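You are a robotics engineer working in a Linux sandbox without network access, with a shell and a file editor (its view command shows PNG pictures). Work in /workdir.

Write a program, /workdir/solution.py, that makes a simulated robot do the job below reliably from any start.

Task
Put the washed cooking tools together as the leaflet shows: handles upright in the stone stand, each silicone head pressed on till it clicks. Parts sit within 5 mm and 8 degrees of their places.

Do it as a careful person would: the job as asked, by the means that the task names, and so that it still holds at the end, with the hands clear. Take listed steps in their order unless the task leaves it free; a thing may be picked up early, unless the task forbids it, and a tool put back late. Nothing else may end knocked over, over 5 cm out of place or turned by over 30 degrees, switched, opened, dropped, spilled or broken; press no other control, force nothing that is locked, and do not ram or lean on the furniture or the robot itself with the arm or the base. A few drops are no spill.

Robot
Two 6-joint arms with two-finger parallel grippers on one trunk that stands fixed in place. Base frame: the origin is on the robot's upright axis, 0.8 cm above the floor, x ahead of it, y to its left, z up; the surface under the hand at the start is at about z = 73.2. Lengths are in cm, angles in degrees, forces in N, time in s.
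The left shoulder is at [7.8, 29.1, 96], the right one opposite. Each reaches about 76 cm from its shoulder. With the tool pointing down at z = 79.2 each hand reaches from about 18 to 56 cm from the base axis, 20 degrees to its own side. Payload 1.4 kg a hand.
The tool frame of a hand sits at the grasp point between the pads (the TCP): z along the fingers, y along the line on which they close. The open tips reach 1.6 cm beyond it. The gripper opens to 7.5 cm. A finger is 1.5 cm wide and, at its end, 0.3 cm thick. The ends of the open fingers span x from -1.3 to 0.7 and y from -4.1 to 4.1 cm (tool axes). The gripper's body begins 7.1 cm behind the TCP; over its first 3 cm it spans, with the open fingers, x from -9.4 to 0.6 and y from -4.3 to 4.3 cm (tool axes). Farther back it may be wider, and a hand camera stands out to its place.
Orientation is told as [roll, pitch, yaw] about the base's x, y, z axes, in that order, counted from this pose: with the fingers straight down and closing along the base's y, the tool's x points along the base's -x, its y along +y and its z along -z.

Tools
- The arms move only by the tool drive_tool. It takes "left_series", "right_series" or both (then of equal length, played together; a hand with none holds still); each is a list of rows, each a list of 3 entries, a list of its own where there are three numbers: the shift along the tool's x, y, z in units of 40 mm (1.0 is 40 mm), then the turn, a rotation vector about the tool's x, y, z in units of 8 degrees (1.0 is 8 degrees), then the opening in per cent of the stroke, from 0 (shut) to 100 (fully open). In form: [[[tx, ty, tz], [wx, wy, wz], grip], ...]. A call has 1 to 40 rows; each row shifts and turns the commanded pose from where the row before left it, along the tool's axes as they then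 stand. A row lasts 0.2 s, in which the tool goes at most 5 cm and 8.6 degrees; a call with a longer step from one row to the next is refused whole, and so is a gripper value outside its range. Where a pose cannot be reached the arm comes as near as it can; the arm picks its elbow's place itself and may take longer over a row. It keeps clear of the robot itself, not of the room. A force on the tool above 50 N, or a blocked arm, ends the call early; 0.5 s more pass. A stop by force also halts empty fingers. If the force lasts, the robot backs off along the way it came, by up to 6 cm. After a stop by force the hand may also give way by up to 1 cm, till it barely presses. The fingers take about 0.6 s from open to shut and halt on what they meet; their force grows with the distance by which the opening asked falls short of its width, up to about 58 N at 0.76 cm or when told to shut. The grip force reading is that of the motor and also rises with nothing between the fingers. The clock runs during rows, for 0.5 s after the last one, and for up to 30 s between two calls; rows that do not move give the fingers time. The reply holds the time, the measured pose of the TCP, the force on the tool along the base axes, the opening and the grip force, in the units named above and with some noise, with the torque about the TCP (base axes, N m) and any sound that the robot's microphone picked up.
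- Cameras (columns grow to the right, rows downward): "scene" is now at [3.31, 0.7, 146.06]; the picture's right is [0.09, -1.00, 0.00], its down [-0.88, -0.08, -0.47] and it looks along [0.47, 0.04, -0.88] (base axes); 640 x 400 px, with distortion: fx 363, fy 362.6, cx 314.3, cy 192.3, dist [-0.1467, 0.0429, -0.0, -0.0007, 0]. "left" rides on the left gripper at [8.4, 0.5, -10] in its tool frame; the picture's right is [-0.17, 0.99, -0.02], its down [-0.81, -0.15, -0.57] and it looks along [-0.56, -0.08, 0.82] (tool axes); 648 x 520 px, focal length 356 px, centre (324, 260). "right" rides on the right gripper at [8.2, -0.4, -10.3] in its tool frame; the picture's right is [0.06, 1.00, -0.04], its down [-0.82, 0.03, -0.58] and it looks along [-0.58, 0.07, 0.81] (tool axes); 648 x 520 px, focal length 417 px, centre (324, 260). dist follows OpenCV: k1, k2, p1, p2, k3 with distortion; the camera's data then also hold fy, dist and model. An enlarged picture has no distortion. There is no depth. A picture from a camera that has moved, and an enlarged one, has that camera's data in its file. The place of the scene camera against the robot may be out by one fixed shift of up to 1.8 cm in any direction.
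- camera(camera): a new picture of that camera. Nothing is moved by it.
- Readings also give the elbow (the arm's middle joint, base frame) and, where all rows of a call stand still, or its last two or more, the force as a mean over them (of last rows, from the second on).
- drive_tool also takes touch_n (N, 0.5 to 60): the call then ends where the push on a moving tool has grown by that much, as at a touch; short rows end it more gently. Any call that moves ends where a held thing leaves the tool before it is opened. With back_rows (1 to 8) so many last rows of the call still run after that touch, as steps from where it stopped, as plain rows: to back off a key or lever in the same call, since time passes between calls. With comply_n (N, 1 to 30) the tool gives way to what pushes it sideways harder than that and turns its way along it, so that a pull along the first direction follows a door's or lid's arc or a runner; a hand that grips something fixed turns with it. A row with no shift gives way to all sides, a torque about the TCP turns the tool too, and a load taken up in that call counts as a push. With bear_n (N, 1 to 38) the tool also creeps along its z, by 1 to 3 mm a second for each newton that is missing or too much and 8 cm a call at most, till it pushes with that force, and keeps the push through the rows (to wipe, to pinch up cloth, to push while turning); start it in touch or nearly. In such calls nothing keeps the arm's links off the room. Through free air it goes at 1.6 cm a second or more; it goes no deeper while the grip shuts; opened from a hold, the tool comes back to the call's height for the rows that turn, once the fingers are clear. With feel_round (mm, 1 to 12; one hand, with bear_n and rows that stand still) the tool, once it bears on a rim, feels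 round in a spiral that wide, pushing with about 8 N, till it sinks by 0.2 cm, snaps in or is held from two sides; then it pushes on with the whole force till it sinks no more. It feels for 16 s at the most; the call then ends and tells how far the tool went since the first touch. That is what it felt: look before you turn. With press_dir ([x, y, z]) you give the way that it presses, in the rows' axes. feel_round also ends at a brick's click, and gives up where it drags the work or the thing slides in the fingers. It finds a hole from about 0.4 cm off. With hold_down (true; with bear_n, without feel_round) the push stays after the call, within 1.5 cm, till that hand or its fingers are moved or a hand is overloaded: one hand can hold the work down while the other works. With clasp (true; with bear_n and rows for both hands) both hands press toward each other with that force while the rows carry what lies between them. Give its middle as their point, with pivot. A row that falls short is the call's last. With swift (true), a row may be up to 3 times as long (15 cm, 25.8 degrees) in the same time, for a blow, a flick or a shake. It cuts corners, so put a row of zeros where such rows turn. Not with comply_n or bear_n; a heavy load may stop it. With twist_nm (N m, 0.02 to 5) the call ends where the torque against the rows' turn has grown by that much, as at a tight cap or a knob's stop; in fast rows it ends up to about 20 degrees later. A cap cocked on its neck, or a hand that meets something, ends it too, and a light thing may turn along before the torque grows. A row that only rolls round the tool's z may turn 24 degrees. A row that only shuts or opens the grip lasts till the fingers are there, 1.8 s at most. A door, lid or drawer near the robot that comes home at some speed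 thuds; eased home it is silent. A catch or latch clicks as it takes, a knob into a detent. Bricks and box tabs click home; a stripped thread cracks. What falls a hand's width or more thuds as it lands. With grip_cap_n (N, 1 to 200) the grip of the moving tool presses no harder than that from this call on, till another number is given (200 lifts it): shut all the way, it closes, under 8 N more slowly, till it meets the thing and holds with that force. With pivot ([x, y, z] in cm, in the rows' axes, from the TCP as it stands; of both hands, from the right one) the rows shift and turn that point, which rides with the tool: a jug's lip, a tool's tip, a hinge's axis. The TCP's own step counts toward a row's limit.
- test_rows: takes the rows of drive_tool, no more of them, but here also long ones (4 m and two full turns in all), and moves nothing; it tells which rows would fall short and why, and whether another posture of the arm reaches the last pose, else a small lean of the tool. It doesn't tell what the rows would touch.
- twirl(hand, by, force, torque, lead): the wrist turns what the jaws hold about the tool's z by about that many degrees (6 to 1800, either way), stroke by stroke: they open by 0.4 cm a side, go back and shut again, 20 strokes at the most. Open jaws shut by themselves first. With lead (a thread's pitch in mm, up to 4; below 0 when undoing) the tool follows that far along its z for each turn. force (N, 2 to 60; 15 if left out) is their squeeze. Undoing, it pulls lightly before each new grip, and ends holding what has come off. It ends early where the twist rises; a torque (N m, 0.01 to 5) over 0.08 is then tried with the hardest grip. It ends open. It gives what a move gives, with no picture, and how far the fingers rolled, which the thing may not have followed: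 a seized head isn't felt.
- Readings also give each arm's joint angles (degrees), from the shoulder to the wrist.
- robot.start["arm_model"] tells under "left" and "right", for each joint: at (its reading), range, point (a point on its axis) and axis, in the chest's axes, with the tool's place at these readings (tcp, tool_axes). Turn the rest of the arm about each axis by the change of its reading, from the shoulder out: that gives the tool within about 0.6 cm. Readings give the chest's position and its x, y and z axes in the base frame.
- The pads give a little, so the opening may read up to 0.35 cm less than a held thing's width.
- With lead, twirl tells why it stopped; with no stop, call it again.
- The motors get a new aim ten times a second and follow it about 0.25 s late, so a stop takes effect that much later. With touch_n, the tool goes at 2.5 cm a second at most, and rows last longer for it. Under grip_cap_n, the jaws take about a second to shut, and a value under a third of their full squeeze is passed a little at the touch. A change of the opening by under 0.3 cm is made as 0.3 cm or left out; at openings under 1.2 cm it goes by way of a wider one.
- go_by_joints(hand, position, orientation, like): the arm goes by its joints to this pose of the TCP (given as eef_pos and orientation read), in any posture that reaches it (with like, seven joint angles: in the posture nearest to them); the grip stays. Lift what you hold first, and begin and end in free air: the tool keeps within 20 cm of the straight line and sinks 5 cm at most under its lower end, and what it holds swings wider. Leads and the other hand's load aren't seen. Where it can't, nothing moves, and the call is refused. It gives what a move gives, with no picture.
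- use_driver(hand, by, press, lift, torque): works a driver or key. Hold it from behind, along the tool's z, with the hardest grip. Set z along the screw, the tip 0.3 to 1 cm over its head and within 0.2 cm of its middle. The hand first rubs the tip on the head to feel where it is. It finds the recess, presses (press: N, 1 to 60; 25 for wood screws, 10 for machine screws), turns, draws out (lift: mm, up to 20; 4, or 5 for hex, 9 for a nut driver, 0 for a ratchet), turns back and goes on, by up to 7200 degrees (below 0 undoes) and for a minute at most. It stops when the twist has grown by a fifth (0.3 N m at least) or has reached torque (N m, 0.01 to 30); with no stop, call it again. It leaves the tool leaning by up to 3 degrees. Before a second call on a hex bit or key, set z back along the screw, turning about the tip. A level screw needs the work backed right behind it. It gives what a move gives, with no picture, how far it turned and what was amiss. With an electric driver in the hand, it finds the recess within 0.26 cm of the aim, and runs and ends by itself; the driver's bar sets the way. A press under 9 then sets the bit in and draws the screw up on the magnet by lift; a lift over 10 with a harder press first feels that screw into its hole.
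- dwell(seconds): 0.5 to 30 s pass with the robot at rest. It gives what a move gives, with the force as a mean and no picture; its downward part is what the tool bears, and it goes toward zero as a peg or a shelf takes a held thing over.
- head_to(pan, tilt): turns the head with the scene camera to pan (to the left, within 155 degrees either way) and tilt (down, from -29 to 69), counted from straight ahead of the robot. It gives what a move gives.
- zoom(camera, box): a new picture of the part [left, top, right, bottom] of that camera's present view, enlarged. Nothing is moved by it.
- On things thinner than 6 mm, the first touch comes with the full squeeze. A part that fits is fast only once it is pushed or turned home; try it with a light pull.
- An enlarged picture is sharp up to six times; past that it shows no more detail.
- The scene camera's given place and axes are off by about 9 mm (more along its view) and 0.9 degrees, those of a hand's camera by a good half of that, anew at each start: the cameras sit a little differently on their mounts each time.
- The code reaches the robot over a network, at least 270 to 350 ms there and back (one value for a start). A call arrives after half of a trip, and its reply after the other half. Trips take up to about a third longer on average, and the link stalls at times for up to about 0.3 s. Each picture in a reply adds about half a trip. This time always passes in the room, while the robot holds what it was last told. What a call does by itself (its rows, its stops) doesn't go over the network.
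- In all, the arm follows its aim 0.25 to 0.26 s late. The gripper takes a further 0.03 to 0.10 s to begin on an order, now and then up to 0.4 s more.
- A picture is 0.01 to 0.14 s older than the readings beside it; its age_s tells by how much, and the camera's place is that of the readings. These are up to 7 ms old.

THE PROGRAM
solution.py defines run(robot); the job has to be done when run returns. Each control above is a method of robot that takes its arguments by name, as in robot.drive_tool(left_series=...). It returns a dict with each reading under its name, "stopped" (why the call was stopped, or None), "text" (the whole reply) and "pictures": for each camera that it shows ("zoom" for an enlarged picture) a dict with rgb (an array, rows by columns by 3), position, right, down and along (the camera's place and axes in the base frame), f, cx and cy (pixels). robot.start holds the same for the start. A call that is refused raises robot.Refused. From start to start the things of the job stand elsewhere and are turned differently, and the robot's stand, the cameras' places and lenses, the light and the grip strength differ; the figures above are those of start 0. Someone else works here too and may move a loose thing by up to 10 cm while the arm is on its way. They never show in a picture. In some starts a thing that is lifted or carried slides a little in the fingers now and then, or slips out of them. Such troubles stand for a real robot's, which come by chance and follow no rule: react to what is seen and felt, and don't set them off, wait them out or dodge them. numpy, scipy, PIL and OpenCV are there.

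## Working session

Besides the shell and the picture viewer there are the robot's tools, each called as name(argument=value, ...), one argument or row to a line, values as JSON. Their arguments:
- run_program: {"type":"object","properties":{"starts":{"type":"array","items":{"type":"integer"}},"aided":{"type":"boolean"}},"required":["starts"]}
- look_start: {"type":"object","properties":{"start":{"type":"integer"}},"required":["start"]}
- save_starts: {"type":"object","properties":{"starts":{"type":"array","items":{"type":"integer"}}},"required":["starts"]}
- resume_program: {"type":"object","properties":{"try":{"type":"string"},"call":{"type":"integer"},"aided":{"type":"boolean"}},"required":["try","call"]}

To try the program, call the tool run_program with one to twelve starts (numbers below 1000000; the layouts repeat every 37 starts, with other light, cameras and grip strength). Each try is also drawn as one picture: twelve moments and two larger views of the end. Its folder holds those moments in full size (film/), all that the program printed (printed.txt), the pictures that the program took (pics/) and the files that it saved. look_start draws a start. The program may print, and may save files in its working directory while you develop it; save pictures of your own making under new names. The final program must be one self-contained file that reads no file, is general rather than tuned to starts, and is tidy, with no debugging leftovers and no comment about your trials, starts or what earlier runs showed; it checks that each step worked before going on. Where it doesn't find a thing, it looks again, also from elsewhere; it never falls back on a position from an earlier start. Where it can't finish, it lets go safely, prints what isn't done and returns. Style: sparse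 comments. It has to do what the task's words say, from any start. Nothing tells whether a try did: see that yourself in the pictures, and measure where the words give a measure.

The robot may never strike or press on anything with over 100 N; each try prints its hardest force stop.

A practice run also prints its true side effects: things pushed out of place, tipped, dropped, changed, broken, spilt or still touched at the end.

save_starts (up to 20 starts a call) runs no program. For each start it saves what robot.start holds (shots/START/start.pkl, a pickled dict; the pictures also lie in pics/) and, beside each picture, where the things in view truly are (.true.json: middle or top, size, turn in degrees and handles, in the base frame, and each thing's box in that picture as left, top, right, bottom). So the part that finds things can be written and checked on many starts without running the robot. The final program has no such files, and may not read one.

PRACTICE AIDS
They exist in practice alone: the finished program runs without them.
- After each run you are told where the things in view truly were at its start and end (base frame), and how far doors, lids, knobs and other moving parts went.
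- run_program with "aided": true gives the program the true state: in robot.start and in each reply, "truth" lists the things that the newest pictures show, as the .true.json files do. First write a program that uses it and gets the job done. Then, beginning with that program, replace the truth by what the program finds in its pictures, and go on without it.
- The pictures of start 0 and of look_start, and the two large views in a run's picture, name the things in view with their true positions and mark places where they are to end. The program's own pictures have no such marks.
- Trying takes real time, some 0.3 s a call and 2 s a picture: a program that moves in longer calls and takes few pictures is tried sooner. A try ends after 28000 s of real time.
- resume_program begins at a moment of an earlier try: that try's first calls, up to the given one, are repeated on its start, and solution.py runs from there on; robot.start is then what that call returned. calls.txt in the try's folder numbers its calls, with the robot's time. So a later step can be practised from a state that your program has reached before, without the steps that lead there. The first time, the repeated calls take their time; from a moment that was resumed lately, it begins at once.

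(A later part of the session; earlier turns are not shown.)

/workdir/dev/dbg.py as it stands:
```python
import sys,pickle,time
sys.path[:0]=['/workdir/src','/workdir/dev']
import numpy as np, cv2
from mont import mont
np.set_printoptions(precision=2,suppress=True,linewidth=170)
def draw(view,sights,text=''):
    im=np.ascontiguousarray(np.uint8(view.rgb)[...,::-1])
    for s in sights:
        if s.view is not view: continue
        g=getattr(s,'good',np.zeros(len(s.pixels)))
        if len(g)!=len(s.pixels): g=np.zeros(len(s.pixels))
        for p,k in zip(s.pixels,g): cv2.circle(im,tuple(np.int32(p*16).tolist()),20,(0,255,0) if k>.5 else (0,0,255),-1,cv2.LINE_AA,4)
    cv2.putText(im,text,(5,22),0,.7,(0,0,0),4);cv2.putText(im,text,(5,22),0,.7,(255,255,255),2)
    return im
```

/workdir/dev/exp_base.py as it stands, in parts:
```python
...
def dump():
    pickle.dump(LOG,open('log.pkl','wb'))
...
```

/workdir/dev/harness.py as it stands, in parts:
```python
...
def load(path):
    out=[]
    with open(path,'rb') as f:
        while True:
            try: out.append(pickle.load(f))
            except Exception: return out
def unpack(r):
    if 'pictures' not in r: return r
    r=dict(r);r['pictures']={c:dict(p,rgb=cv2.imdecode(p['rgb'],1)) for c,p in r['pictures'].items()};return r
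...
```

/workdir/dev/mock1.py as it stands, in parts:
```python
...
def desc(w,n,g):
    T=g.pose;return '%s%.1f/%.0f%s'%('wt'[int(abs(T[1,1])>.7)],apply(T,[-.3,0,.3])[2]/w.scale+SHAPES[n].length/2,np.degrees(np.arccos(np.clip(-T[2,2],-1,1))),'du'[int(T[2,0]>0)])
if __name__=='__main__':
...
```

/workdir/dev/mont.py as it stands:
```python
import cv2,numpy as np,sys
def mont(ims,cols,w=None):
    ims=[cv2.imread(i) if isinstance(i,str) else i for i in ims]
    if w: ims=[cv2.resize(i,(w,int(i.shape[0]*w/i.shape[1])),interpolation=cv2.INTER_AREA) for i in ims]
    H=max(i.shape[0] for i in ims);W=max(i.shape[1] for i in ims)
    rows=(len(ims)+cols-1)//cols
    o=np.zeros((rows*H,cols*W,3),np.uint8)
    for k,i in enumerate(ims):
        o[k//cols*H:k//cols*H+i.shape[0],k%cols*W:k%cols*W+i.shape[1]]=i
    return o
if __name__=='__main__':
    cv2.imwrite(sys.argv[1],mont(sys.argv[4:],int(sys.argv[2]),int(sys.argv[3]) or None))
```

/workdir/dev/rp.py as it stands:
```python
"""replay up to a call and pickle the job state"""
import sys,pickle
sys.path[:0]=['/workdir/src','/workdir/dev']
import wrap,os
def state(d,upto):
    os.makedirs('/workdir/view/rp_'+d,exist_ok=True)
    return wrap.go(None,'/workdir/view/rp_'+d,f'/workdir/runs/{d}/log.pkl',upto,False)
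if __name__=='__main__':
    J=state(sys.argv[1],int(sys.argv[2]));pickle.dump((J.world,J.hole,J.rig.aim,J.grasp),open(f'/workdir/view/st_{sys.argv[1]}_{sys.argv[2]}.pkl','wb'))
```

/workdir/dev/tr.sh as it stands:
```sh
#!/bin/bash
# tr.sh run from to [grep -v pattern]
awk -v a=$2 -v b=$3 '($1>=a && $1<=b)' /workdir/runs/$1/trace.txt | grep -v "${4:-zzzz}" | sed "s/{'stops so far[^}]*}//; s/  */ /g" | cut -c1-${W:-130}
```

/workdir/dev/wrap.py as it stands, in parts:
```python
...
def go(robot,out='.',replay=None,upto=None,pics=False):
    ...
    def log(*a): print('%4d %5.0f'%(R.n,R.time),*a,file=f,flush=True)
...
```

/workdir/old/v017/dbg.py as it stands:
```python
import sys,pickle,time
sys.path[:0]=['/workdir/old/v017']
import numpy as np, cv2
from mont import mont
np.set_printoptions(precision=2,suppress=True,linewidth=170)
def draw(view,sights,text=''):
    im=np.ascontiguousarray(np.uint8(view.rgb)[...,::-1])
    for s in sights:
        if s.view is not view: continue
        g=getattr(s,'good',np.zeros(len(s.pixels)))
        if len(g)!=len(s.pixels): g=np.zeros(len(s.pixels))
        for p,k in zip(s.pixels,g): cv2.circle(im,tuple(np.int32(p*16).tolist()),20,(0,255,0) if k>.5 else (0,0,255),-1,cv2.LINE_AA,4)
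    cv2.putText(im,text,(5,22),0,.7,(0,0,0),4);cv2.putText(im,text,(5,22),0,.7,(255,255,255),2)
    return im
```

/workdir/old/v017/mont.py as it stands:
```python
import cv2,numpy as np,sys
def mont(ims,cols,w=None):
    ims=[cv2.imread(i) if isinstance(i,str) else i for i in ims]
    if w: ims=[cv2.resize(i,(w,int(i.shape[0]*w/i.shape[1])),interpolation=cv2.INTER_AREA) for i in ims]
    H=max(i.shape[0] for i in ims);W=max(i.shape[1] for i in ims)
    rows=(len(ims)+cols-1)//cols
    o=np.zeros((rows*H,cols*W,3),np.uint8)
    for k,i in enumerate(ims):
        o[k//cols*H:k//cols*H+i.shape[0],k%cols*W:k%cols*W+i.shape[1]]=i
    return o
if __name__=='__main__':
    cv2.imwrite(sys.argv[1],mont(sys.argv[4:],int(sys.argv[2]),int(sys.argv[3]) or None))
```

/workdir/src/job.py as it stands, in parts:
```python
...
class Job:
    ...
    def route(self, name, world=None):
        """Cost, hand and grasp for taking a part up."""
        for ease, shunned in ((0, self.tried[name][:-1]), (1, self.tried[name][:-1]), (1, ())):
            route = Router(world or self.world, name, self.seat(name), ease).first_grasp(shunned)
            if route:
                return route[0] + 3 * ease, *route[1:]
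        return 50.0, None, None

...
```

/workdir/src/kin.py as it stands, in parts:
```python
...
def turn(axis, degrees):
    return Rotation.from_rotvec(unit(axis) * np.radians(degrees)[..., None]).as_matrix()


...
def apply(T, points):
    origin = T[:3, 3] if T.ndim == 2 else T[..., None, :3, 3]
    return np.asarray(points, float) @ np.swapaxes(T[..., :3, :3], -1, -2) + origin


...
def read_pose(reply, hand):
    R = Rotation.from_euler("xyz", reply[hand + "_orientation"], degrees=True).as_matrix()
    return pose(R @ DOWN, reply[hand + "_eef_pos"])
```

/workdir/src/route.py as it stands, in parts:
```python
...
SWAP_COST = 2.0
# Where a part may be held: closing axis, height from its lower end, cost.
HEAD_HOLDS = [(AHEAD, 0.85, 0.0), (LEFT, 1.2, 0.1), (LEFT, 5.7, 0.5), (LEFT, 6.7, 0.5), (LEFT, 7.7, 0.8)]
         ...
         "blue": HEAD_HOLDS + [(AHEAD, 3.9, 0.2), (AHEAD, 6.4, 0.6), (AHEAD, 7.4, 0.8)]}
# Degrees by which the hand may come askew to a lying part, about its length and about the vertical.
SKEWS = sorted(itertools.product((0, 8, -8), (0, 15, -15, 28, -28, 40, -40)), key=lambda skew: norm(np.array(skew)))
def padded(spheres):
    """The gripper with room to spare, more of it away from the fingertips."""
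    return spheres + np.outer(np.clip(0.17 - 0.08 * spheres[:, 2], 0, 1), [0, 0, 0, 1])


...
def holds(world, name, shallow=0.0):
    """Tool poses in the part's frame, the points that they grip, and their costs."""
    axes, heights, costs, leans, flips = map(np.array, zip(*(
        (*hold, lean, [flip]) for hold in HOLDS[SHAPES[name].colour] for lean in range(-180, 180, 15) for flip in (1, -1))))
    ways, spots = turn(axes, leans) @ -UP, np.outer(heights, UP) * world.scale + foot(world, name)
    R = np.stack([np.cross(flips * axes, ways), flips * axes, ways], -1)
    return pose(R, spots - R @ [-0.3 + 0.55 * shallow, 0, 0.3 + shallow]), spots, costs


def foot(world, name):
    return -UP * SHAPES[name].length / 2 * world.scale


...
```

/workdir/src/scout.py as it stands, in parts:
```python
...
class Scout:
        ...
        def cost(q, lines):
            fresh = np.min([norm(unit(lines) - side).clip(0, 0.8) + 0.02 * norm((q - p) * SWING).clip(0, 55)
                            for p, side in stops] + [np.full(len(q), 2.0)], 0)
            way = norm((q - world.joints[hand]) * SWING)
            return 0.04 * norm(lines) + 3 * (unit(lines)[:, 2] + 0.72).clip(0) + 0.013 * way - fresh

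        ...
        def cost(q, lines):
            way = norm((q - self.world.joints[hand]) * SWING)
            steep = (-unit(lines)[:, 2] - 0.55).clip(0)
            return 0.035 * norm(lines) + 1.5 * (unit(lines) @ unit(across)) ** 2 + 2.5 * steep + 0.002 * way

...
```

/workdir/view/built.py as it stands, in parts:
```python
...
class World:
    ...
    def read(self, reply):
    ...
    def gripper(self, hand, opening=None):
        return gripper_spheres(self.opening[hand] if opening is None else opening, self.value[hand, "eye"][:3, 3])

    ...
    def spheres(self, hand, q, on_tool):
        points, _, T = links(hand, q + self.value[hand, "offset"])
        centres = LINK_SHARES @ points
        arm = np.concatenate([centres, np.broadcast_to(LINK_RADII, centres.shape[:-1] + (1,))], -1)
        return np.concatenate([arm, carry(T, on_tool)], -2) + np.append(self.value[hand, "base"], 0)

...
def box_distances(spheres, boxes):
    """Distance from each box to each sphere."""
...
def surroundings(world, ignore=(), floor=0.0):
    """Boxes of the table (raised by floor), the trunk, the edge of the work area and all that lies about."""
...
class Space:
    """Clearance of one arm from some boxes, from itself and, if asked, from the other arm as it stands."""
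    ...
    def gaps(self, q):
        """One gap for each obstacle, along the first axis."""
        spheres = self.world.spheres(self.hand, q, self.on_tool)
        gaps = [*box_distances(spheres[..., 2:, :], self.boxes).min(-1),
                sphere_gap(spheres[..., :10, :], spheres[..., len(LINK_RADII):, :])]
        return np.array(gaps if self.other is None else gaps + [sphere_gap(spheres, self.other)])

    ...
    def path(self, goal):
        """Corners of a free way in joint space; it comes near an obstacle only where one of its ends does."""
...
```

```bash
cd /workdir && W=150 dev/tr.sh 017_start2 60 82 ; echo; W=150 dev/tr.sh 017_start2 162 173 ; echo;  W=150 dev/tr.sh 017_start6 588 618 " \. "
```

```text
 60 139 . l 1 [43.6 31.9 77.5] lag [-0.01 0.43 -0.75 0.3 0.04 0.04] F [-4.7, -0.4, 1.8] g 3.5 
 61 140 . l 2 [43.6 31.9 77.5] lag [-0.07 0.42 -0.71 0.26 0.06 -0.02] F [-1.3, 0.5, 1.8] g 2.3 
 62 141 . l 2 [43.7 31.9 77.5] lag [-0.02 0.4 -0.58 0.27 0.05 0.02] F [-5.3, 0.2, 1.0] g 1.83 
 62 141 GRIP width 1.93 read 1.83 force 52
 63 144 . l 7 [43.7 31.9 83.2] lag [-0.03 -0.26 -0.26 0.43 0. -0.03] F [-0.5, -0.6, -2.6] g 1.83 
 65 144 fit handle 2 l93:0.87 s96:0.91 S4
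 65 144 HOLD [-0.11 0.02 -0.17] [ 0.2 -0.7 -0. ]
 65 144 PASS_ON handle 2
 65 144 ENTER handle 2
 66 144 fit stand s137:1.00 S1
 66 144 fit leaflet s170:1.00 S3
 66 144 fit handle 3 s111:0.97 S0
 66 144 fit yellow s73:0.96 S1
 66 144 fit board s97:0.98 S5
 67 151 . l 21 [53.2 5.5 88.9] lag [-0.08 0.14 -0.3 0.33 -0.76 -0.64] F [-6.7, -0.6, 0.4] g 1.83 GAP 4.7 2.6@20 2.6 
 67 151 WATCH right
 68 155 . r 17 [43. 0.2 86. ] lag [ 0.13 0.21 -0.1 -0.36 0.39 0.34] F [-1.7, -2.0, 0.4] g 7.5 GAP 6.4 6.1@8 6.1 
 71 155 fit handle 2 l97:1.00 s148:0.94 r151:0.98 S21
 71 155 HOLD [-0.58 -0.04 0.14] [-2. -0.5 -0.8]
 71 155 fit stand s74:1.00 r126:1.00 S2
 71 155 MISS handle 2 [-0.31 -0.13 5.38] [1.7 1.1 2.9] doubt 0.094
 71 155 TROUBLE handle 2 has slid in the fingers
 71 155 WITHDRAW
 72 158 . l 2 [53.2 5.5 88.9] lag [-0.1 0.14 -0.24 0.25 -0.86 -0.64] F [-7.0, -1.3, -0.4] g 1.82 
 72 158 CATCH_UP
 76 158 fit stand s110:1.00 s95:1.00 s106:1.00 S2
 76 158 fit handle 1 S0
 76 158 fit handle 3 s130:0.94 s128:0.95 s120:0.94 S0
 76 158 fit handle 4 S0
 76 158 fit pink s95:0.97 s95:0.97 s66:0.98 S1
 76 158 fit green S0
 76 158 fit yellow s24:0.67 s21:0.73 S1
 76 158 fit blue S0
 76 158 PASS_ON handle 2
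 77 166 . r 17 [ 31. -42.2 99.9] lag [ 0.26 0.12 -0.33 0.63 -0.18 -0.06] F [0.6, 1.1, -2.3] g 7.5 GAP 6.8 6.2@7 6.3 
 78 170 . l 13 [42.9 -0.5 88.3] lag [-0.03 -0.97 0.53 -0.39 -0.38 0.23] F [3.8, -1.9, -1.5] g 1.82 GAP 3.2 3.2@0 4.7 
 79 171 . r 2 [ 31. -42.2 100. ] lag [ 0.42 0.1 -0.25 0.44 0.07 0.11] F [-0.3, 1.0, -0.4] g 3.5 
 79 171 TAKE right handle 2 w14.6/60d
 80 176 . r 19 [37.5 -8.2 91.9] lag [ 0.22 0.39 -0.11 -0.48 0.05 -0.5 ] F [2.7, 0.3, 0.4] g 3.5 GAP 6.4 3.2@18 3.2 

 162 288 . r 2 [40.7 7.8 90.3] lag [-0.14 0.09 0. -0.28 -0.05 -0.04] F [-2.0, -0.8, 0.4] g 1.82 
 162 288 GRIP width 1.95 read 1.82 force 52
 163 290 . l 2 [38. 12.1 87.7] lag [ 0.48 -0.54 0.22 0.05 -0.35 0.23] F [0.3, 0.4, 1.2] g 3.41 
 164 292 . l 6 [38.8 14.7 89.5] lag [ 0.01 0.12 -0.34 0.6 0.35 -0.48] F [-3.6, -0.8, 0.3] g 3.41 
 167 292 fit handle 4 r123:0.85 s100:0.27 l129:0.96 S7
 167 292 fit handle 4 r120:0.84 s95:0.26 l129:0.97 S7
 167 292 fit handle 4 r129:0.79 s108:0.22 l143:0.97 S10
 167 292 SEARCH_HAND handle 4
 168 298 . l 17 [ 31. 42. 100.1] lag [ 0.12 -0.04 0.26 -0.33 0.13 0.4 ] F [2.9, 0.6, 2.2] g 3.41 GAP 3.2 3.2@0 6.0 
 168 298 WATCH left
 169 301 . l 11 [31.2 12.5 98.5] lag [-0.19 -0.23 0.12 -0.41 0.19 0.14] F [0.1, -0.4, 0.0] g 7.47 GAP 6.0 6.0@0 7.3 
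 172 301 fit handle 4 r128:0.53 s43:0.03 l110:0.08 S15
 172 301 TROUBLE handle 4 has slid in the fingers
 172 301 WITHDRAW
 173 306 . r 2 [40.7 7.8 90.3] lag [-0.14 0.1 0. -0.29 -0.05 -0.04] F [-2.4, -0.7, 0.6] g 1.81 
 173 306 CATCH_UP

 591 865 GRIP width 4.07 read 3.57 force 59
 594 867 fit blue r125:0.82 s25:0.98 S20
 594 867 HOLD [ 0.05 0.02 -0.75] [0. 4.6 1.7]
 594 867 PASS_ON blue
 594 867 PUT_DOWN blue
 599 879 TROUBLE blue could not be brought to its seat as it was held
 599 879 WITHDRAW
 599 879 CATCH_UP
 603 879 fit stand s65:1.00 s61:1.00 s53:1.00 S1
 603 879 fit handle 1 s30:1.00 s25:0.84 S9
 603 879 fit handle 2 s75:0.82 s70:0.83 s65:0.83 S20
 603 879 fit handle 3 s29:0.89 s27:0.92 s25:0.90 S14
 603 879 fit handle 4 s33:0.99 s31:0.99 s29:1.00 S4
 603 879 fit pink s119:0.99 s99:1.00 S1
 603 879 fit green s123:1.00 s119:0.97 s109:0.97 S1
 603 879 fit yellow s87:0.98 s81:0.96 s79:0.96 S8
 603 879 FIND_PARTS ['blue']
 615 901 fit blue s23:0.98 s76:0.96 r104:0.97 r134:0.98 r108:0.98 S10
 615 901 PICK blue
 617 908 fit board s166:0.98 S11
 617 908 fit blue s75:0.97 S3
 618 910 TAKE right blue w0.6/90u
```

```bash
cd /workdir && W=150 dev/tr.sh 017_start2 173 200 " \. "; python dev/mont.py view/m.jpg 1 1680 runs/017_start2/fits/0167_handle4.jpg runs/017_start2/fits/0172_handle4.jpg; cat src/view.py
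```

```text
 173 306 CATCH_UP
 177 306 fit stand s96:0.99 s89:1.00 s95:1.00 S1
 177 306 fit handle 1 S0
 177 306 fit handle 2 s41:0.97 s38:0.86 S1
 177 306 fit handle 3 s22:1.00 s21:0.96 s20:0.93 S0
 177 306 fit pink S0
 177 306 fit green s78:0.98 s68:0.96 s66:0.98 S2
 177 306 fit yellow s25:1.00 s22:0.96 s23:1.00 S0
 177 306 fit blue S0
 177 306 PASS_ON handle 4
 177 306 ENTER handle 4
 179 313 fit stand s86:0.99 S0
 179 313 fit leaflet s131:0.99 S1
 179 313 fit handle 3 s108:0.94 S0
 179 313 fit yellow s23:1.00 S0
 179 313 fit board s52:0.97 S2
 180 317 WATCH left
 184 320 fit handle 4 r117:0.63 s118:0.98 l165:0.87 S24
 184 320 HOLD [-0.89 -0.01 -0.93] [-4. -0.1 -4. ]
 184 320 fit stand r66:0.98 s98:0.96 l139:0.99 S45
 184 320 MISS handle 4 [-0.62 -0.14 5.83] [-0.2 1.4 4.2] doubt 0.055
 187 326 WATCH left
 191 331 fit handle 4 r133:0.64 s102:0.96 l113:0.65 S13
 191 331 fit handle 4 r127:0.70 s104:0.97 l93:0.83 S45
 191 331 HOLD [-0.87 0. -1.08] [-2.4 -0.3 -2.5]
 191 331 fit stand r80:0.11 s84:1.00 l108:0.95 S41
 191 331 fit stand r71:1.00 s84:1.00 l108:0.94 S114
 191 331 MISS handle 4 [ 0.2 -0.02 3.71] [-0.1 0.3 -1.8] doubt 0.039
from shapes import *

# ---- Pictures ----

# Hue span (degrees) and least strength of each colour, in log(R/G), log(G/B).
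HUES = {"pink": (-50, 26, 0.22), "green": (110, 178, 0.14), "yellow": (54, 96, 0.22),
        "blue": (186, 245, 0.14), "handle": (15, 80, 0.1)}


def camera_pose(picture):
    u, _, v = np.linalg.svd(np.column_stack([picture["right"], picture["down"], picture["along"]]))
    return pose(u @ v, picture["position"])


def chroma(rgb):
    log = np.log(rgb + 6.0)
    return log[..., :2] - log[..., 1:]


def ramp(x, low, high):
    return np.clip((x - low) / (high - low), 0.0, 1.0)


def sample(image, points):
    return cv2.remap(image, np.asarray(points, np.float32), None, cv2.INTER_LINEAR, borderMode=cv2.BORDER_REPLICATE)


def likeness(rgb, cast, colour):
    """How well each pixel suits that colour, from 0 to 1."""
    c, light = chroma(rgb) - np.float32(cast), rgb.mean(-1)
    strength = np.hypot(c[..., 0], c[..., 1])
    if colour is None:
        return np.ones_like(light)
    if colour == "grey":
        return ramp(strength, 0.45, 0.25) * ramp(light, 15, 45)
    low, high, least = HUES[colour]
    off = abs((np.degrees(np.arctan2(c[..., 1], c[..., 0])) - (low + high) / 2 + 180) % 360 - 180)
    like = ramp(off - (high - low) / 2, 10, 0) * ramp(strength * (1 + 1.5 * ramp(light, 150, 230)), least / 2, least)
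    return np.maximum(like, ramp(light, 200, 230)) * ramp(light, 20, 55) if colour == "handle" else like


class View:
    """A picture free of distortion, with its camera's data and the arms' readings."""

    def __init__(self, picture, camera, world):
        self.camera, self.nominal, self.f = camera, camera_pose(picture), picture["f"]
        self.centre = np.array([picture["cx"], picture["cy"]]) - 0.5
        self.joints, self.opening, self.cast = dict(world.joints), dict(world.opening), world.cast[camera]
        rgb = np.ascontiguousarray(picture["rgb"][..., :3])
        if "dist" in picture:
            K = np.array([[self.f, 0, self.centre[0]], [0, self.f, self.centre[1]], [0, 0, 1]])
            rgb = cv2.undistort(rgb, K, np.array(picture["dist"], float))
        self.rgb = cv2.GaussianBlur(rgb.astype(np.float32), (0, 0), 0.8)
        self.size = np.array(rgb.shape[1::-1])
        self.lab = cv2.cvtColor((self.rgb / 255.0) ** 0.8, cv2.COLOR_RGB2Lab) * np.float32([0.6, 1.0, 1.0])

    def project(self, points):
        return points[..., :2] / np.maximum(points[..., 2:], 0.5) * self.f + self.centre

    def rays(self, pixels):
        return np.insert((np.asarray(pixels) - self.centre) / self.f, 2, 1.0, axis=-1)

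    def shows(self, pixels, border=4):
        return ((pixels > border) & (pixels < self.size - 1 - border)).all(-1)

    def edges(self, colour, pixels, normals, reach):
        """Offset along each normal to the likeliest edge, and how clear that edge is."""
        steps = np.arange(-2 * int(reach) - 8, 2 * int(reach) + 9) / 2
        lines = pixels[:, None] + steps[:, None] * normals[:, None]
        along = (normals[:, ::-1] * [1, -1])[:, None]
        profile, rgb = (sum(sample(image, lines + k * along) for k in (-2, 0, 2)) / 3 for image in (self.lab, self.rgb))
        slope, steps, like = norm(profile[:, 8:-4] - profile[:, 4:-8]), steps[6:-6], likeness(rgb, self.cast, colour)
        score = slope / (slope + 6) * np.exp(-0.5 * (steps / reach) ** 2)
        score *= (0.15 + 0.85 * like[:, :-12]) * (1 - 0.35 * like[:, 12:])
        peak = (slope[:, 1:-1] >= slope[:, :-2]) & (slope[:, 1:-1] >= slope[:, 2:])
        i, j = np.arange(len(pixels)), (score[:, 1:-1] * peak).argmax(1) + 1
        a, b, c = slope[i, j - 1], slope[i, j], slope[i, j + 1]
        offset = steps[j] + 0.25 * np.clip((c - a) / np.maximum(2 * b - a - c, 1e-6), -1, 1)
        return offset, ramp(b, 1.5, 6.0) * peak[i, j - 1] * (0.3 + 0.7 * like[i, j])


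class EdgeMaps:
    """Edge strength with a colour on the inside, for 16 outward directions, in a shrunk picture."""

    def __init__(self, view, colour, shrink):
        lab, rgb = (cv2.resize(image, None, fx=1 / shrink, fy=1 / shrink, interpolation=cv2.INTER_AREA)
                    for image in (view.lab, view.rgb))
        gx, gy = cv2.Scharr(lab, -1, 1, 0) / 16, cv2.Scharr(lab, -1, 0, 1) / 16
        xx, xy, yy = (np.einsum("ijk,ijk->ij", a, b) for a, b in ((gx, gx), (gx, gy), (gy, gy)))
        self.shrink, self.like, self.maps = shrink, likeness(rgb, view.cast, colour), []
        for angle in np.arange(16, dtype=np.float32) * np.float32(np.pi / 8):
            c, s = np.cos(angle), np.sin(angle)
            across = np.maximum(c * c * xx + 2 * c * s * xy + s * s * yy, 0)
            edge = np.maximum(np.sqrt(across) - 1.3 * np.sqrt(np.maximum(xx + yy - across, 0)) - 1, 0)
            inner = cv2.warpAffine(self.like, np.float32([[1, 0, 1.7 * c], [0, 1, 1.7 * s]]), xx.shape[::-1])
            edge = edge / (edge + 5) * (0.1 + 0.9 * inner)
            self.maps.append(0.3 * edge + 0.7 * cv2.dilate(edge, np.ones((3, 3))))

    def slide(self, pixels, normals, reach):
        """Scores of an outline for all shifts within reach, and those shifts."""
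        r = int(np.ceil(reach / self.shrink))
        cells = np.round((pixels + 0.5) / self.shrink - 0.5).astype(int)
        ways = np.round(np.arctan2(normals[:, 1], normals[:, 0]) * 8 / np.pi).astype(int) % 16
        total = np.zeros((2 * r + 1, 2 * r + 1), np.float32)
        for (x, y), way in zip(cells.tolist(), ways.tolist()):
            x0, y0 = max(x - r, 0), max(y - r, 0)
            patch = self.maps[way][y0:max(y + r + 1, 0), x0:max(x + r + 1, 0)]
            total[y0 - y + r:y0 - y + r + patch.shape[0], x0 - x + r:x0 - x + r + patch.shape[1]] += patch
        steps = np.arange(-r, r + 1) * self.shrink
        return total.ravel() / max(len(cells), 1), np.stack(np.meshgrid(steps, steps), -1).reshape(-1, 2)


def thin_out(normals, count):
    """Indices of some outline points; those that face a rare way are favoured."""
    if not len(normals):
        return np.zeros(0, int)
    run = np.cumsum((normals @ normals[::4].T > 0.85).sum(1).clip(1) ** -0.5)
    return np.unique(np.searchsorted(run, (np.arange(count) + 0.5) / count * run[-1]))
```

View /workdir/view/m.jpg

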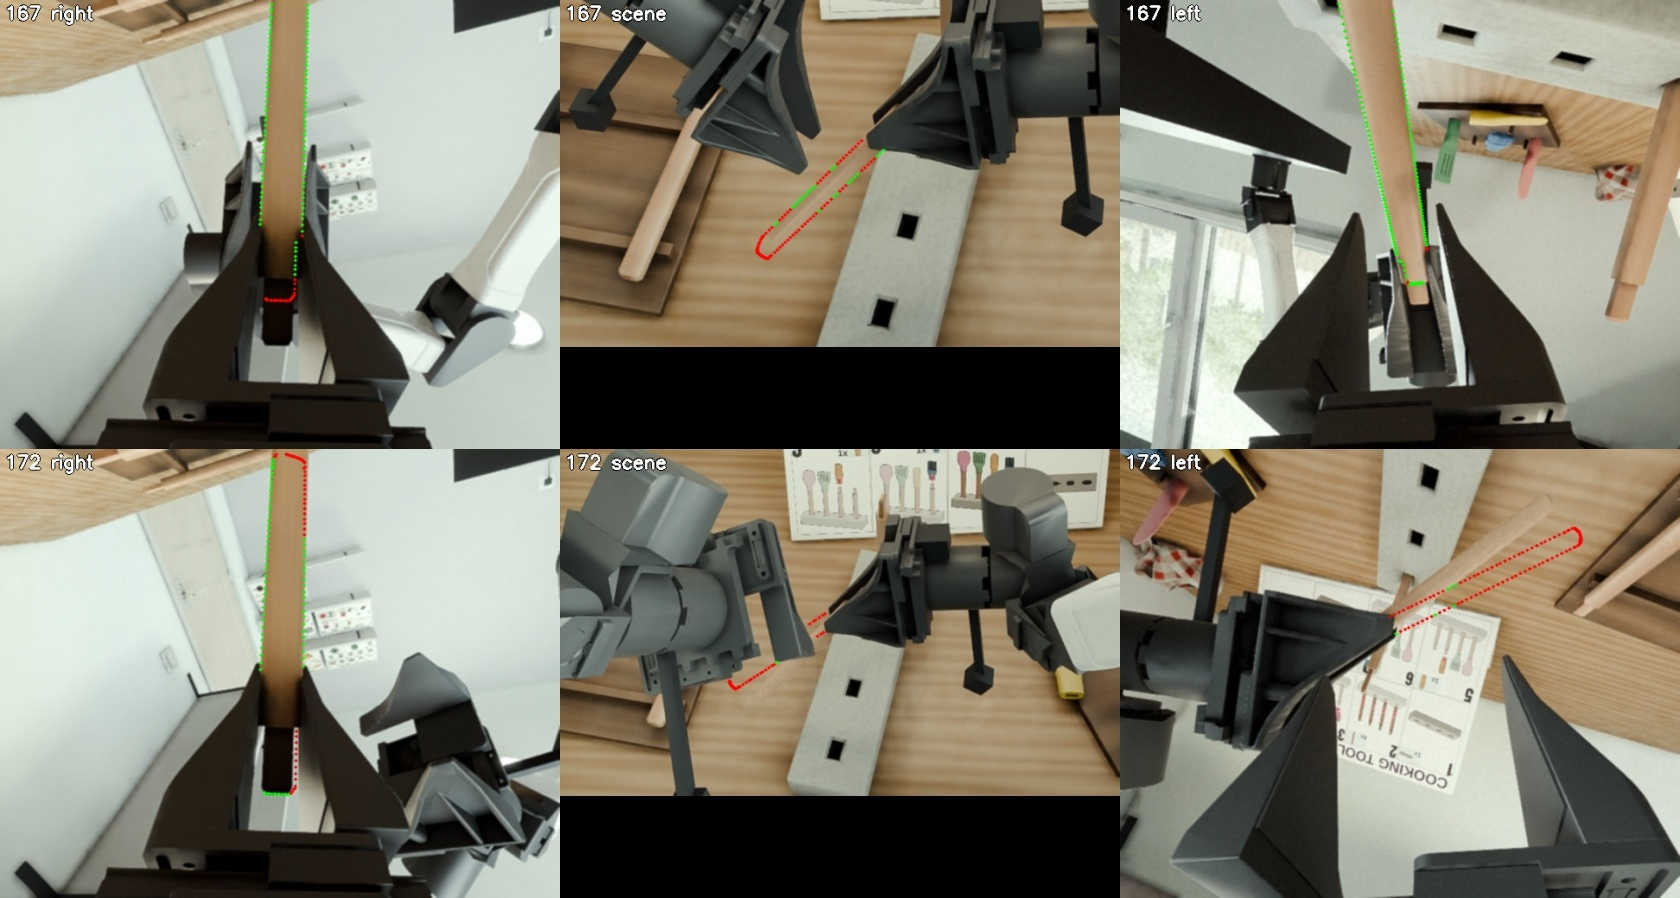

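```bash
cd /workdir && cat dev/ed.py && python - <<'EOF'
import sys;sys.path.insert(0,'dev')
s=open('src/route.py').read()
a=s.index('# Where a part may be held');b=s.index('# Degrees by which')
s=s[:a]+'''# Where a part may be held: closing axis, distance from its axis, height from its lower end, cost.
HEAD_HOLDS = [(AHEAD, 0, 0.85, 0.0), (LEFT, 0, 1.2, 0.1), (LEFT, 0, 5.7, 0.5), (LEFT, 0, 6.7, 0.5), (LEFT, 0, 7.7, 0.8)]
BLADE_HOLDS = HEAD_HOLDS + [(LEFT, aside, height, 2.2) for aside in (-1.6, 1.6) for height in (5.7, 8.1)]
HOLDS = {"handle": [(axis, 0, height, 0.0) for axis in (AHEAD, LEFT) for height in (3, 6, 9, 12, 14.6)],
         "pink": BLADE_HOLDS + [(AHEAD, 0, 6.0, 1.6)],
         "green": BLADE_HOLDS,
         "yellow": HEAD_HOLDS + [(AHEAD, 0, 4.7, 0.3), (AHEAD, 0, 6.0, 0.5), (AHEAD, 0, 7.3, 1.1)],
         "blue": HEAD_HOLDS + [(AHEAD, 0, 3.9, 0.2), (AHEAD, 0, 6.4, 0.6), (AHEAD, 0, 7.4, 0.8)]}
'''+s[b:]
s=s.replace("axes, heights, costs, leans, flips = map","axes, asides, heights, costs, leans, flips = map")
s=s.replace("""    ways, spots = turn(axes, leans) @ -UP, np.outer(heights, UP) * world.scale + foot(world, name)
""","""    ways = turn(axes, leans) @ -UP
    spots = (np.outer(asides, AHEAD) + np.outer(heights, UP)) * world.scale + foot(world, name)
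""")
s=s.replace("np.clip(0.17 - 0.08 * spheres[:, 2], 0, 1)","np.clip(0.17 - 0.08 * spheres[:, 2], 0.16, 1)")
open('src/route.py','w').write(s)
s=open('dev/mock1.py').read()
s=s.replace("'%s%.1f/%.0f%s'%('wt'[int(abs(T[1,1])>.7)],","'%s%.1f/%.0f%s'%('wt'[int(abs(T[1,1])>.7)]+'o'*int(abs(apply(T,[-.3,0,.3])[0])>.9),")
open('dev/mock1.py','w').write(s)
EOF
export OMP_NUM_THREADS=1; time (python dev/mock2.py 0 1 2 3 4 5 6 7 8 9 > view/a.txt 2>&1 &  python dev/mock2.py 10 11 12 13 14 15 16 17 18 19 > view/b.txt 2>&1; wait); cat view/a.txt view/b.txt | sed 's/ k .*//'
```

```text
def sub(path,a,b):
    path='/workdir/'+path;s=open(path).read();assert s.count(a)==1,(path,a,s.count(a));open(path,'w').write(s.replace(a,b))
def cut(path,a,b,new):
    path='/workdir/'+path;s=open(path).read();i=s.index(a);j=s.index(b,i) if b else len(s);open(path,'w').write(s[:i]+new+s[j:])
0 stand [50. -0.] yaw -101
    18.3 p 7.2 R:t6.7/15d>w6.0/90d | g 3.1 R:t5.7/45d | y 2.0 R:w1.0/90d | b 6.0 R:w6.2/105u>w0.8/90d
    14.8 p 2.7 R:t5.7/45d | g 3.7 R:t7.7/45d | y 1.9 R:w1.0/90d | b 6.5 R:w7.4/75u>w3.9/90d
1 stand [48. -1.] yaw -52
    19.3 p 4.9 R:w6.0/30d | g 3.8 L:t7.7/45d | y 7.9 R:w4.7/60u>w0.8/180d>w4.7/60d | b 2.7 R:w0.9/90d
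    17.4 p 4.9 R:w6.0/30d | g 3.0 L:t6.7/45d | y 6.4 R:w4.7/60u>w0.8/45u | b 3.0 R:w4.2/90d
2 stand [43.  6.] yaw -9
    11.9 p 4.2 R:t5.7/45d | g 3.5 L:t7.7/45d | y 2.2 R:w1.1/90d | b 2.0 R:w1.1/90d
    13.2 p 5.0 R:t7.7/60d | g 2.6 L:t6.7/45d | y 2.5 R:w1.1/90d | b 3.0 R:w4.2/90d
3 stand [44.  8.] yaw -155
    16.3 p 4.9 R:t5.7/15u>w0.8/90d | g 2.9 L:t5.7/30d | y 5.6 R:w4.5/75u | b 2.9 R:w4.2/75d
    18.3 p 2.4 R:t5.7/30d | g 3.2 R:t6.7/30d | y 7.3 R:w4.0/105u>w0.8/90d | b 5.4 R:w0.9/60u>w6.4/45d
4 stand [48.  9.] yaw -35
    26.7 p 5.1 R:w6.0/45d | g 10.1 R:to8.1/75d>to8.1/30d>w0.9/75d | y 8.2 R:w0.7/75u>w4.7/15u>w0.9/90d | b 3.2 R:w4.4/75d
    22.3 p 5.6 R:w6.0/60d | g 9.0 R:to8.1/60d>to8.1/45d>w0.9/75d | y 4.4 R:w0.7/75u>t5.7/30d | b 3.3 R:w4.4/75d
5 stand [44. 14.] yaw -9
    15.3 p 5.1 R:w6.0/45d | g 2.5 L:t6.7/30d | y 5.1 R:w0.6/90u>t5.7/15d | b 2.6 R:w1.3/90d
    16.8 p 7.1 L:t8.3/75d>w0.8/90d | g 2.3 L:t5.7/30d | y 4.4 R:w0.6/90u>t6.7/30d | b 3.0 R:w1.3/90d
6 stand [44. 13.] yaw -106
    23.0 p 7.8 R:t6.7/15d>w6.0/90d | g 7.0 R:to5.7/45d | y 3.8 R:w1.0/75d | b 4.4 R:w7.0/75d
    16.2 p 2.4 R:t5.7/30d | g 3.6 R:t7.7/45d | y 5.1 R:w0.9/60u>w6.0/45d | b 5.2 R:w1.0/105d>w6.4/30d
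7 stand [45. -2.] yaw -156
    17.1 p 2.7 R:t6.7/45d | g 2.3 R:t5.7/30d | y 7.2 R:w4.1/105u>t6.7/60d | b 4.8 R:w0.6/90u>w6.4/30d
    17.5 p 2.2 R:t6.7/30d | g 2.5 R:t6.7/30d | y 7.4 R:w5.3/105u>w0.8/90d | b 5.4 R:w0.5/105u>w3.9/90d
8 stand [50. -0.] yaw -19
    20.7 p 3.2 R:t5.7/45d | g 4.2 R:t7.7/45d | y 8.7 R:w4.3/90u>w0.9/180u>w4.7/60d | b 4.5 R:w7.8/90d
    20.4 p 6.4 R:w6.2/60d | g 3.7 R:t5.7/45d | y 5.7 R:w4.3/90u>t6.7/30d | b 4.6 R:w7.8/90d
9 stand [59. -2.] yaw -108
    18.5 p 5.7 R:w6.0/30d>w0.8/90d | g 4.6 R:t5.7/30d>w0.8/90d | y 5.7 R:w0.9/60u>w4.7/60d | b 2.5 R:w1.2/90d
    18.0 p 5.2 R:w6.0/45d | g 4.6 R:t5.7/30d>w0.8/90d | y 5.8 R:w0.9/60u>w4.7/60d | b 2.4 R:w1.2/90d
10 stand [ 37. -12.] yaw -78
    21.7 p 4.0 R:t5.7/15u | g 4.1 R:t5.7/30d | y 8.0 R:w4.7/120d>w0.8/75u>w6.0/30d | b 5.5 L:w0.7/135d>w3.9/45d
    22.7 p 4.8 R:w6.0/15d | g 9.5 R:to5.7/45u>to5.7/45d | y 4.5 R:w0.9/105d>t5.7/30d | b 3.9 R:w1.5/75d
11 stand [ 52. -14.] yaw -165
    16.9 p 3.0 R:t6.7/45d | g 2.8 R:t5.7/30d | y 5.5 R:w1.0/105d>w4.7/60d | b 5.7 R:w6.4/120d>w0.8/90d
    17.0 p 2.5 R:t6.7/30d | g 3.0 R:t5.7/15d | y 5.7 R:w1.0/105d>w4.7/75d | b 5.9 R:w6.4/120d>w0.8/90d
12 stand [54. 12.] yaw -55
    20.2 p 6.1 R:w6.0/15d>w0.8/90d | g 3.7 L:t7.7/45d | y 5.1 R:w0.7/75u>w4.7/60d | b 5.4 L:w0.7/90u>w3.9/60d
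    18.7 p 6.5 R:w6.0/30d>w0.8/90d | g 2.6 L:t6.7/45d | y 4.8 R:w0.7/75u>t6.7/45d | b 4.7 R:w0.7/75u>w3.9/45d
13 stand [48. -8.] yaw -34
    26.7 p 4.8 R:w6.0/30d | g 11.0 R:to5.7/30d>to8.1/75d>w0.9/75d | y 8.2 R:w0.8/120d>w4.7/30d>w0.8/90d | b 2.6 R:w4.3/75d
    13.6 p 3.1 R:t5.7/45d | g 3.0 R:t6.7/45d | y 4.8 R:w0.8/120d>t6.7/45d | b 2.7 R:w4.3/75d
14 stand [51.  7.] yaw -34
    18.7 p 5.3 R:w6.0/45d | g 3.2 L:t6.7/30d | y 8.0 R:w0.7/105u>w4.7/15d>w0.9/90d | b 2.2 R:w1.1/90d
    18.7 p 9.2 L:to6.5/60d>w0.9/90d | g 2.9 L:t6.7/45d | y 4.3 R:w0.7/90u>t5.7/30d | b 2.3 R:w1.1/90d
15 stand [41.  6.] yaw -92
    18.1 p 6.8 R:t5.7/30u>t1.2/60u | g 2.7 R:t6.7/45d | y 5.2 R:w0.6/90u>w6.0/30d | b 3.4 R:w1.5/75d
    16.6 p 2.7 R:t5.7/30d | g 3.0 R:t6.7/30d | y 5.1 R:w0.6/90u>w6.0/30d | b 5.8 R:w1.2/90d>w6.4/15d
16 stand [47.  4.] yaw -42
    11.4 p 3.2 L:t6.7/60d | g 2.7 L:t6.7/30d | y 2.3 R:w1.2/75d | b 3.1 R:w6.7/75d
    13.0 p 5.1 L:t7.9/60d | g 2.5 L:t5.7/30d | y 2.3 R:w1.2/75d | b 3.2 R:w6.7/75d
17 stand [42.  3.] yaw -30
    14.8 p 4.8 R:w6.0/30d | g 3.5 L:t7.7/45d | y 4.2 R:w1.3/90d | b 2.2 R:w1.1/90d
    17.0 p 5.1 R:w6.0/45d | g 2.6 L:t6.7/45d | y 4.6 R:w1.3/90d | b 4.7 R:w1.1/90d>t5.7/30d
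18 stand [43. -7.] yaw -136
    15.1 p 3.1 R:t6.7/45d | g 2.3 R:t5.7/30d | y 5.1 R:w1.0/105d>w6.0/45d | b 4.6 R:w0.8/120d>w3.9/30d
    14.6 p 2.3 R:t5.7/15d | g 2.6 R:t6.7/30d | y 5.2 R:w1.0/105d>w4.7/60d | b 4.6 R:w0.7/135d>w3.9/30d
19 stand [43.  0.] yaw -167
    16.1 p 4.2 R:t6.7/45d | g 2.4 R:t5.7/30d | y 4.9 R:w1.0/105d>w6.0/45d | b 4.5 R:w0.9/60u
    16.2 p 2.5 R:t6.7/15d | g 2.6 R:t6.7/30d | y 5.1 R:w1.0/105d>w4.7/60d | b 6.0 R:w7.4/90u>w0.9/90d
real	1m13.147s
user	2m12.425s
sys	0m0.551s
```

```bash
cd /workdir && ls runs/017_start5 runs/017_start5/film
```

```text
runs/017_start5:
calls.txt
film
film.png
fits
log.pkl
pics
printed.txt
solution.py
trace.txt

runs/017_start5/film:
00_0s.png
01_30s.png
02_56s.png
03_103s.png
04_162s.png
05_203s.png
06_291s.png
07_366s.png
08_510s.png
09_706s.png
10_786s.png
11_918s.png
```

View /workdir/runs/017_start5/film.png

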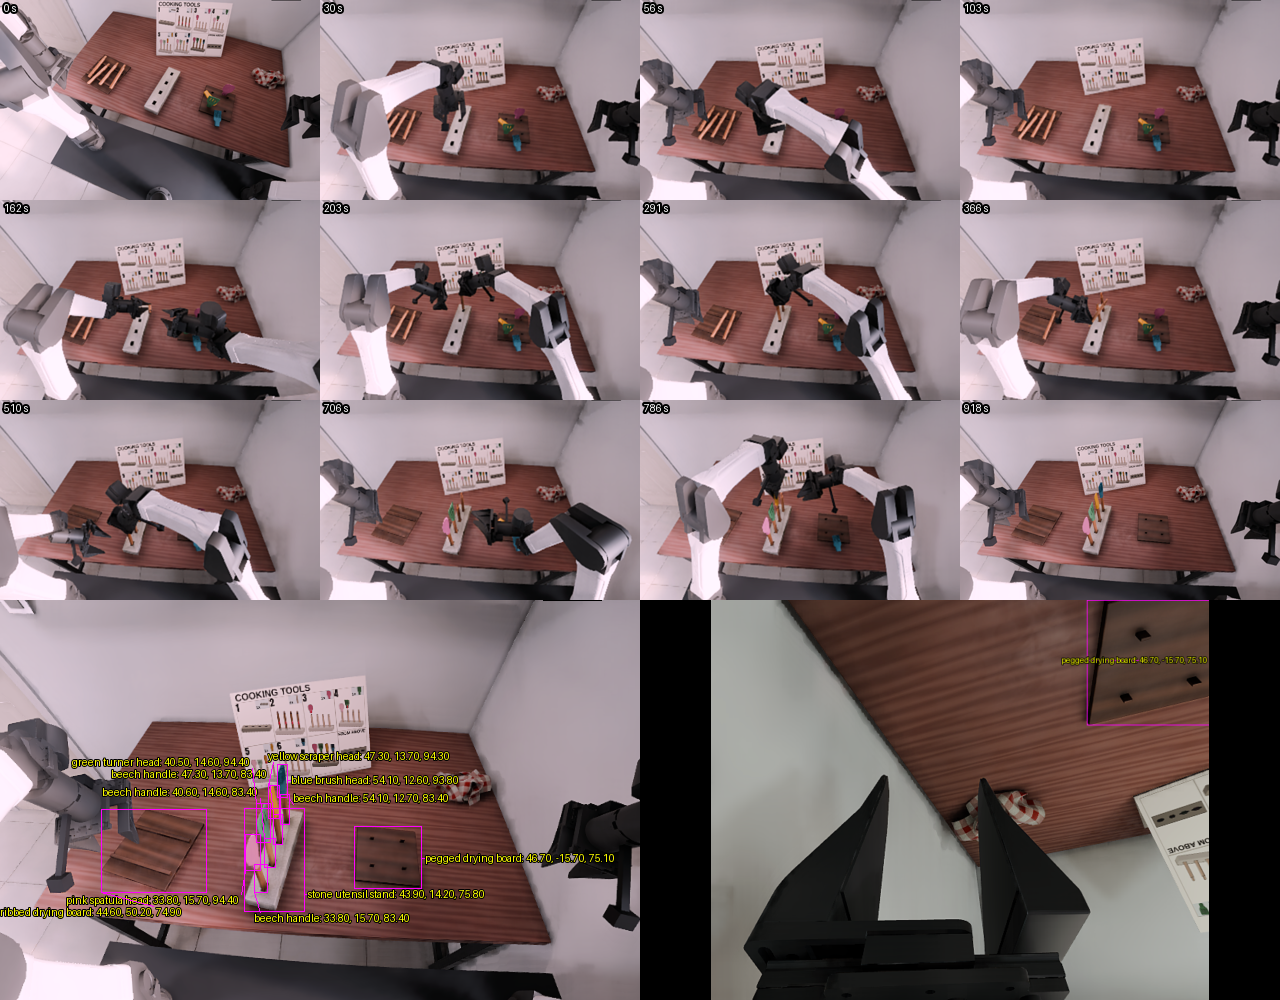

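```bash
cd /workdir && cat > dev/a7.py <<'EOF'
import sys;sys.path[:0]=['/workdir/src','/workdir/dev']
from rig import *
from harness import load,unpack
np.set_printoptions(precision=1,suppress=True,linewidth=200)
L=load('/workdir/runs/017_start7/log.pkl');w=World(unpack(L[0][2]))
for i,(n,k,r) in enumerate(L):
    if any('out of reach' in x for x in r) and i in (550,562,564,579,580,592,594):
        h='right';q=ik(h,read_pose(r,h));S=w.spheres(h,q,w.gripper(h));sp=Space(w,h,surroundings(w),alone=True)
        d=box_distances(S,sp.boxes)
        print(i,q,sp.gaps(q),d.argmin(1),len(S),'cam',S[-1],[v for x,v in r.items() if 'out of reach' in x],r['stopped'])
print(L[550][2]['text'][:600])
EOF
python dev/a7.py; export OMP_NUM_THREADS=1; (python dev/rp.py 017_start3 2000 > view/a.txt 2>&1 & python dev/rp.py 017_start1 2000 > view/b.txt 2>&1; wait); tail -1 view/rp_017_start[13]/trace.txt
```

```text
550 [ -8.6 -13.6 160.4   4.6 105.5  22.9] [ 6.2 16.9  1.3 24.7  5.6] [17  4  0 74] 99 cam [ 16.2 -28.6  86.7   1.9] ["row 4 (row 4: the arm would meet the robot's body; short by 0.4 cm and 0.0 degrees)"] None
562 [-10.1 -18.4 163.7   9.3 102.3  22.6] [ 5.7 16.4 -1.3 25.   3.7] [17  4 98 74] 99 cam [ 13.6 -28.1  87.    1.9] ["row 2 (row 2: the arm would meet the robot's body; short by 0.9 cm and 1.0 degrees)"] None
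564 [-10.1 -18.1 163.6   9.3 102.2  22.6] [ 5.6 16.4 -1.3 25.   3.7] [17  4 98 74] 99 cam [ 13.6 -28.1  87.    1.9] ["row 1 (row 1: the arm would meet the robot's body; short by 0.4 cm and 1.0 degrees)"] None
580 [ -8.8 -16.1 161.3   6.8 104.7  22.7] [ 6.4 16.7  0.5 24.8  4.9] [17  4 98 74] 99 cam [ 15.4 -28.5  87.    1.9] ["row 4 (row 4: the arm would meet the robot's body; short by 0.4 cm and 0.0 degrees)"] None
592 [-10.7 -19.9 165.   11.  101.9  22.1] [ 5.3 16.2 -2.3 25.   3.1] [17  4 98 74] 99 cam [ 12.6 -28.1  87.    1.9] ["row 2 (row 2: the arm would meet the robot's body; short by 0.7 cm and 1.0 degrees)"] None
594 [-10.7 -19.8 165.   10.9 102.   22.2] [ 5.3 16.2 -2.3 25.   3.2] [17  4 98 74] 99 cam [ 12.6 -28.1  87.    1.9] ["row 1 (row 1: the arm would meet the robot's body; short by 0.4 cm and 1.0 degrees)"] None
time_s: 848.6
left_eef_pos: [30.99, 41.91, 100.0]
left_orientation: [0.1, -19.7, 20.4]
left_contact_force: [2.4, 0.6, 1.3]
left_moment: [-0.01, 0.1, 0.05]
left_gripper_width: 2.53
left_gripper_force: 0.1
left_joint angles: [-25.7, -7.4, 0.0, 106.8, 61.0, 88.3, -5.0]
left_elbow: [4.7, 29.41, 122.17]
right_eef_pos: [27.41, -36.05, 81.51]
right_orientation: [-2.0, -32.1, -34.9]
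right_contact_force: [-1.4, 1.1, 1.7]
right_moment: [-0.01, 0.03, -0.08]
right_gripper_width: 4.28
right_gripper_force: 0.0
right_joint angles: [-8.5, -13.6, 0.0, 160.4, 4.6, 105.6, 23.0]
right_elbow: [1.79, -29.4, 121.7]
tail: option used in invalid context -- 1
```

```bash
cd /workdir && for s in 1 2 3; do echo == $s; grep "AT board\|TAKE.*\(pink\|green\|yellow\|blue\)\|TROUBLE" view/rp_017_start$s/trace.txt | sed 's/  */ /g' | awk '$1>280' | cut -c1-60 | awk '{$2=""; printf "%s |", $0}' | sed 's/AT board//g'; echo; done
```

```text
== 1

== 2
366   [ 45.27 -26.14 74.49] 24.6 |367  TAKE right pink w6.0/30d |436   [ 45.26 -26.12 74.5 ] 24.5 |437  TAKE left green t7.7/45d |455  TAKE right green w0.8/90d |523   [ 45.26 -26.12 74.5 ] 24.5 |524  TAKE right yellow w0.8/90d |527   [ 45.26 -26.11 74.5 ] 24.6 |532   [ 45.28 -26.11 74.49] 24.5 |587   [ 45.26 -26.02 74.48] 24.4 |588  TAKE right blue w4.2/75d |591   [ 45.23 -26. 74.48] 24.4 |594   [ 45.24 -26.01 74.48] 24.4 |
== 3
```

```bash
cd /workdir && for s in 1 3; do tail -n 1 view/rp_017_start$s/trace.txt; done; cat > dev/rp.py <<'EOF'
"""replay up to a call (with the run's own code unless CUR=1) and pickle the job state"""
import sys,pickle,os
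own='/workdir/old/v'+sys.argv[1][:3]
if not os.environ.get('CUR'):
    sys.path[:0]=[own];import job
sys.path[:0]=['/workdir/src','/workdir/dev']
import wrap
def state(d,upto):
    os.makedirs('/workdir/view/rp_'+d,exist_ok=True)
    return wrap.go(None,'/workdir/view/rp_'+d,f'/workdir/runs/{d}/log.pkl',upto,False)
if __name__=='__main__':
    J=state(sys.argv[1],int(sys.argv[2]));pickle.dump((J.world,J.hole,J.rig.aim,J.grasp),open(f'/workdir/view/st_{sys.argv[1]}_{sys.argv[2]}.pkl','wb'))
EOF
export OMP_NUM_THREADS=1; (python dev/rp.py 017_start3 2000 > view/a.txt 2>&1 & python dev/rp.py 017_start1 2000 > view/b.txt 2>&1; wait);for s in 1 3; do echo == $s; grep "AT board\|TAKE.*\(pink\|green\|yellow\|blue\)\|TROUBLE" view/rp_017_start$s/trace.txt | sed 's/  */ /g' | awk '$1>280' | cut -c1-60 | awk '{$2=""; printf "%s |", $0}' | sed 's/AT board//g'; echo; done
```

```text
  64   150 END diverged at 64: drive_tool ['left_series'] vs camera ['camera']
  56   144 END diverged at 56: drive_tool ['left_series'] vs camera ['camera']
== 1
303  TAKE right pink w6.0/30d |380  TAKE left green t6.7/45d |447  TAKE right yellow w0.9/60u |450  TROUBLE not where it was: yellow |469  TAKE right yellow w4.7/60u |485  TAKE left yellow w0.8/45u |571  TAKE right blue w3.9/75d |
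== 3
314   [ 44.88 -22. 74.4 ] 22.0 |351   [ 44.84 -22.01 74.38] 21.9 |352  TAKE right pink t5.7/30u |368  TAKE left pink w0.8/90d |438   [ 44.86 -22.05 74.41] 21.9 |439  TAKE left green t5.7/30d |511   [ 44.84 -22. 74.43] 21.7 |512  TAKE right yellow w0.9/60u |515   [ 44.9 -21.95 74.44] 21.5 |519   [ 44.9 -21.93 74.45] 21.3 |574   [ 45.07 -22.02 74.46] 20.9 |575  TAKE right blue w8.1/60d |578   [ 44.91 -22.09 74.5 ] 20.7 |582   [ 44.9 -22.12 74.5 ] 20.6 |589  TROUBLE stopped in row 2 (right hand): the held thi |596   [ 45.39 -22.72 74.5 ] 19.8 |597  TAKE right blue w3.9/60d |600   [ 45.24 -22.74 74.51] 19.7 |604   [ 45.19 -22.72 74.52] 19.5 |
```

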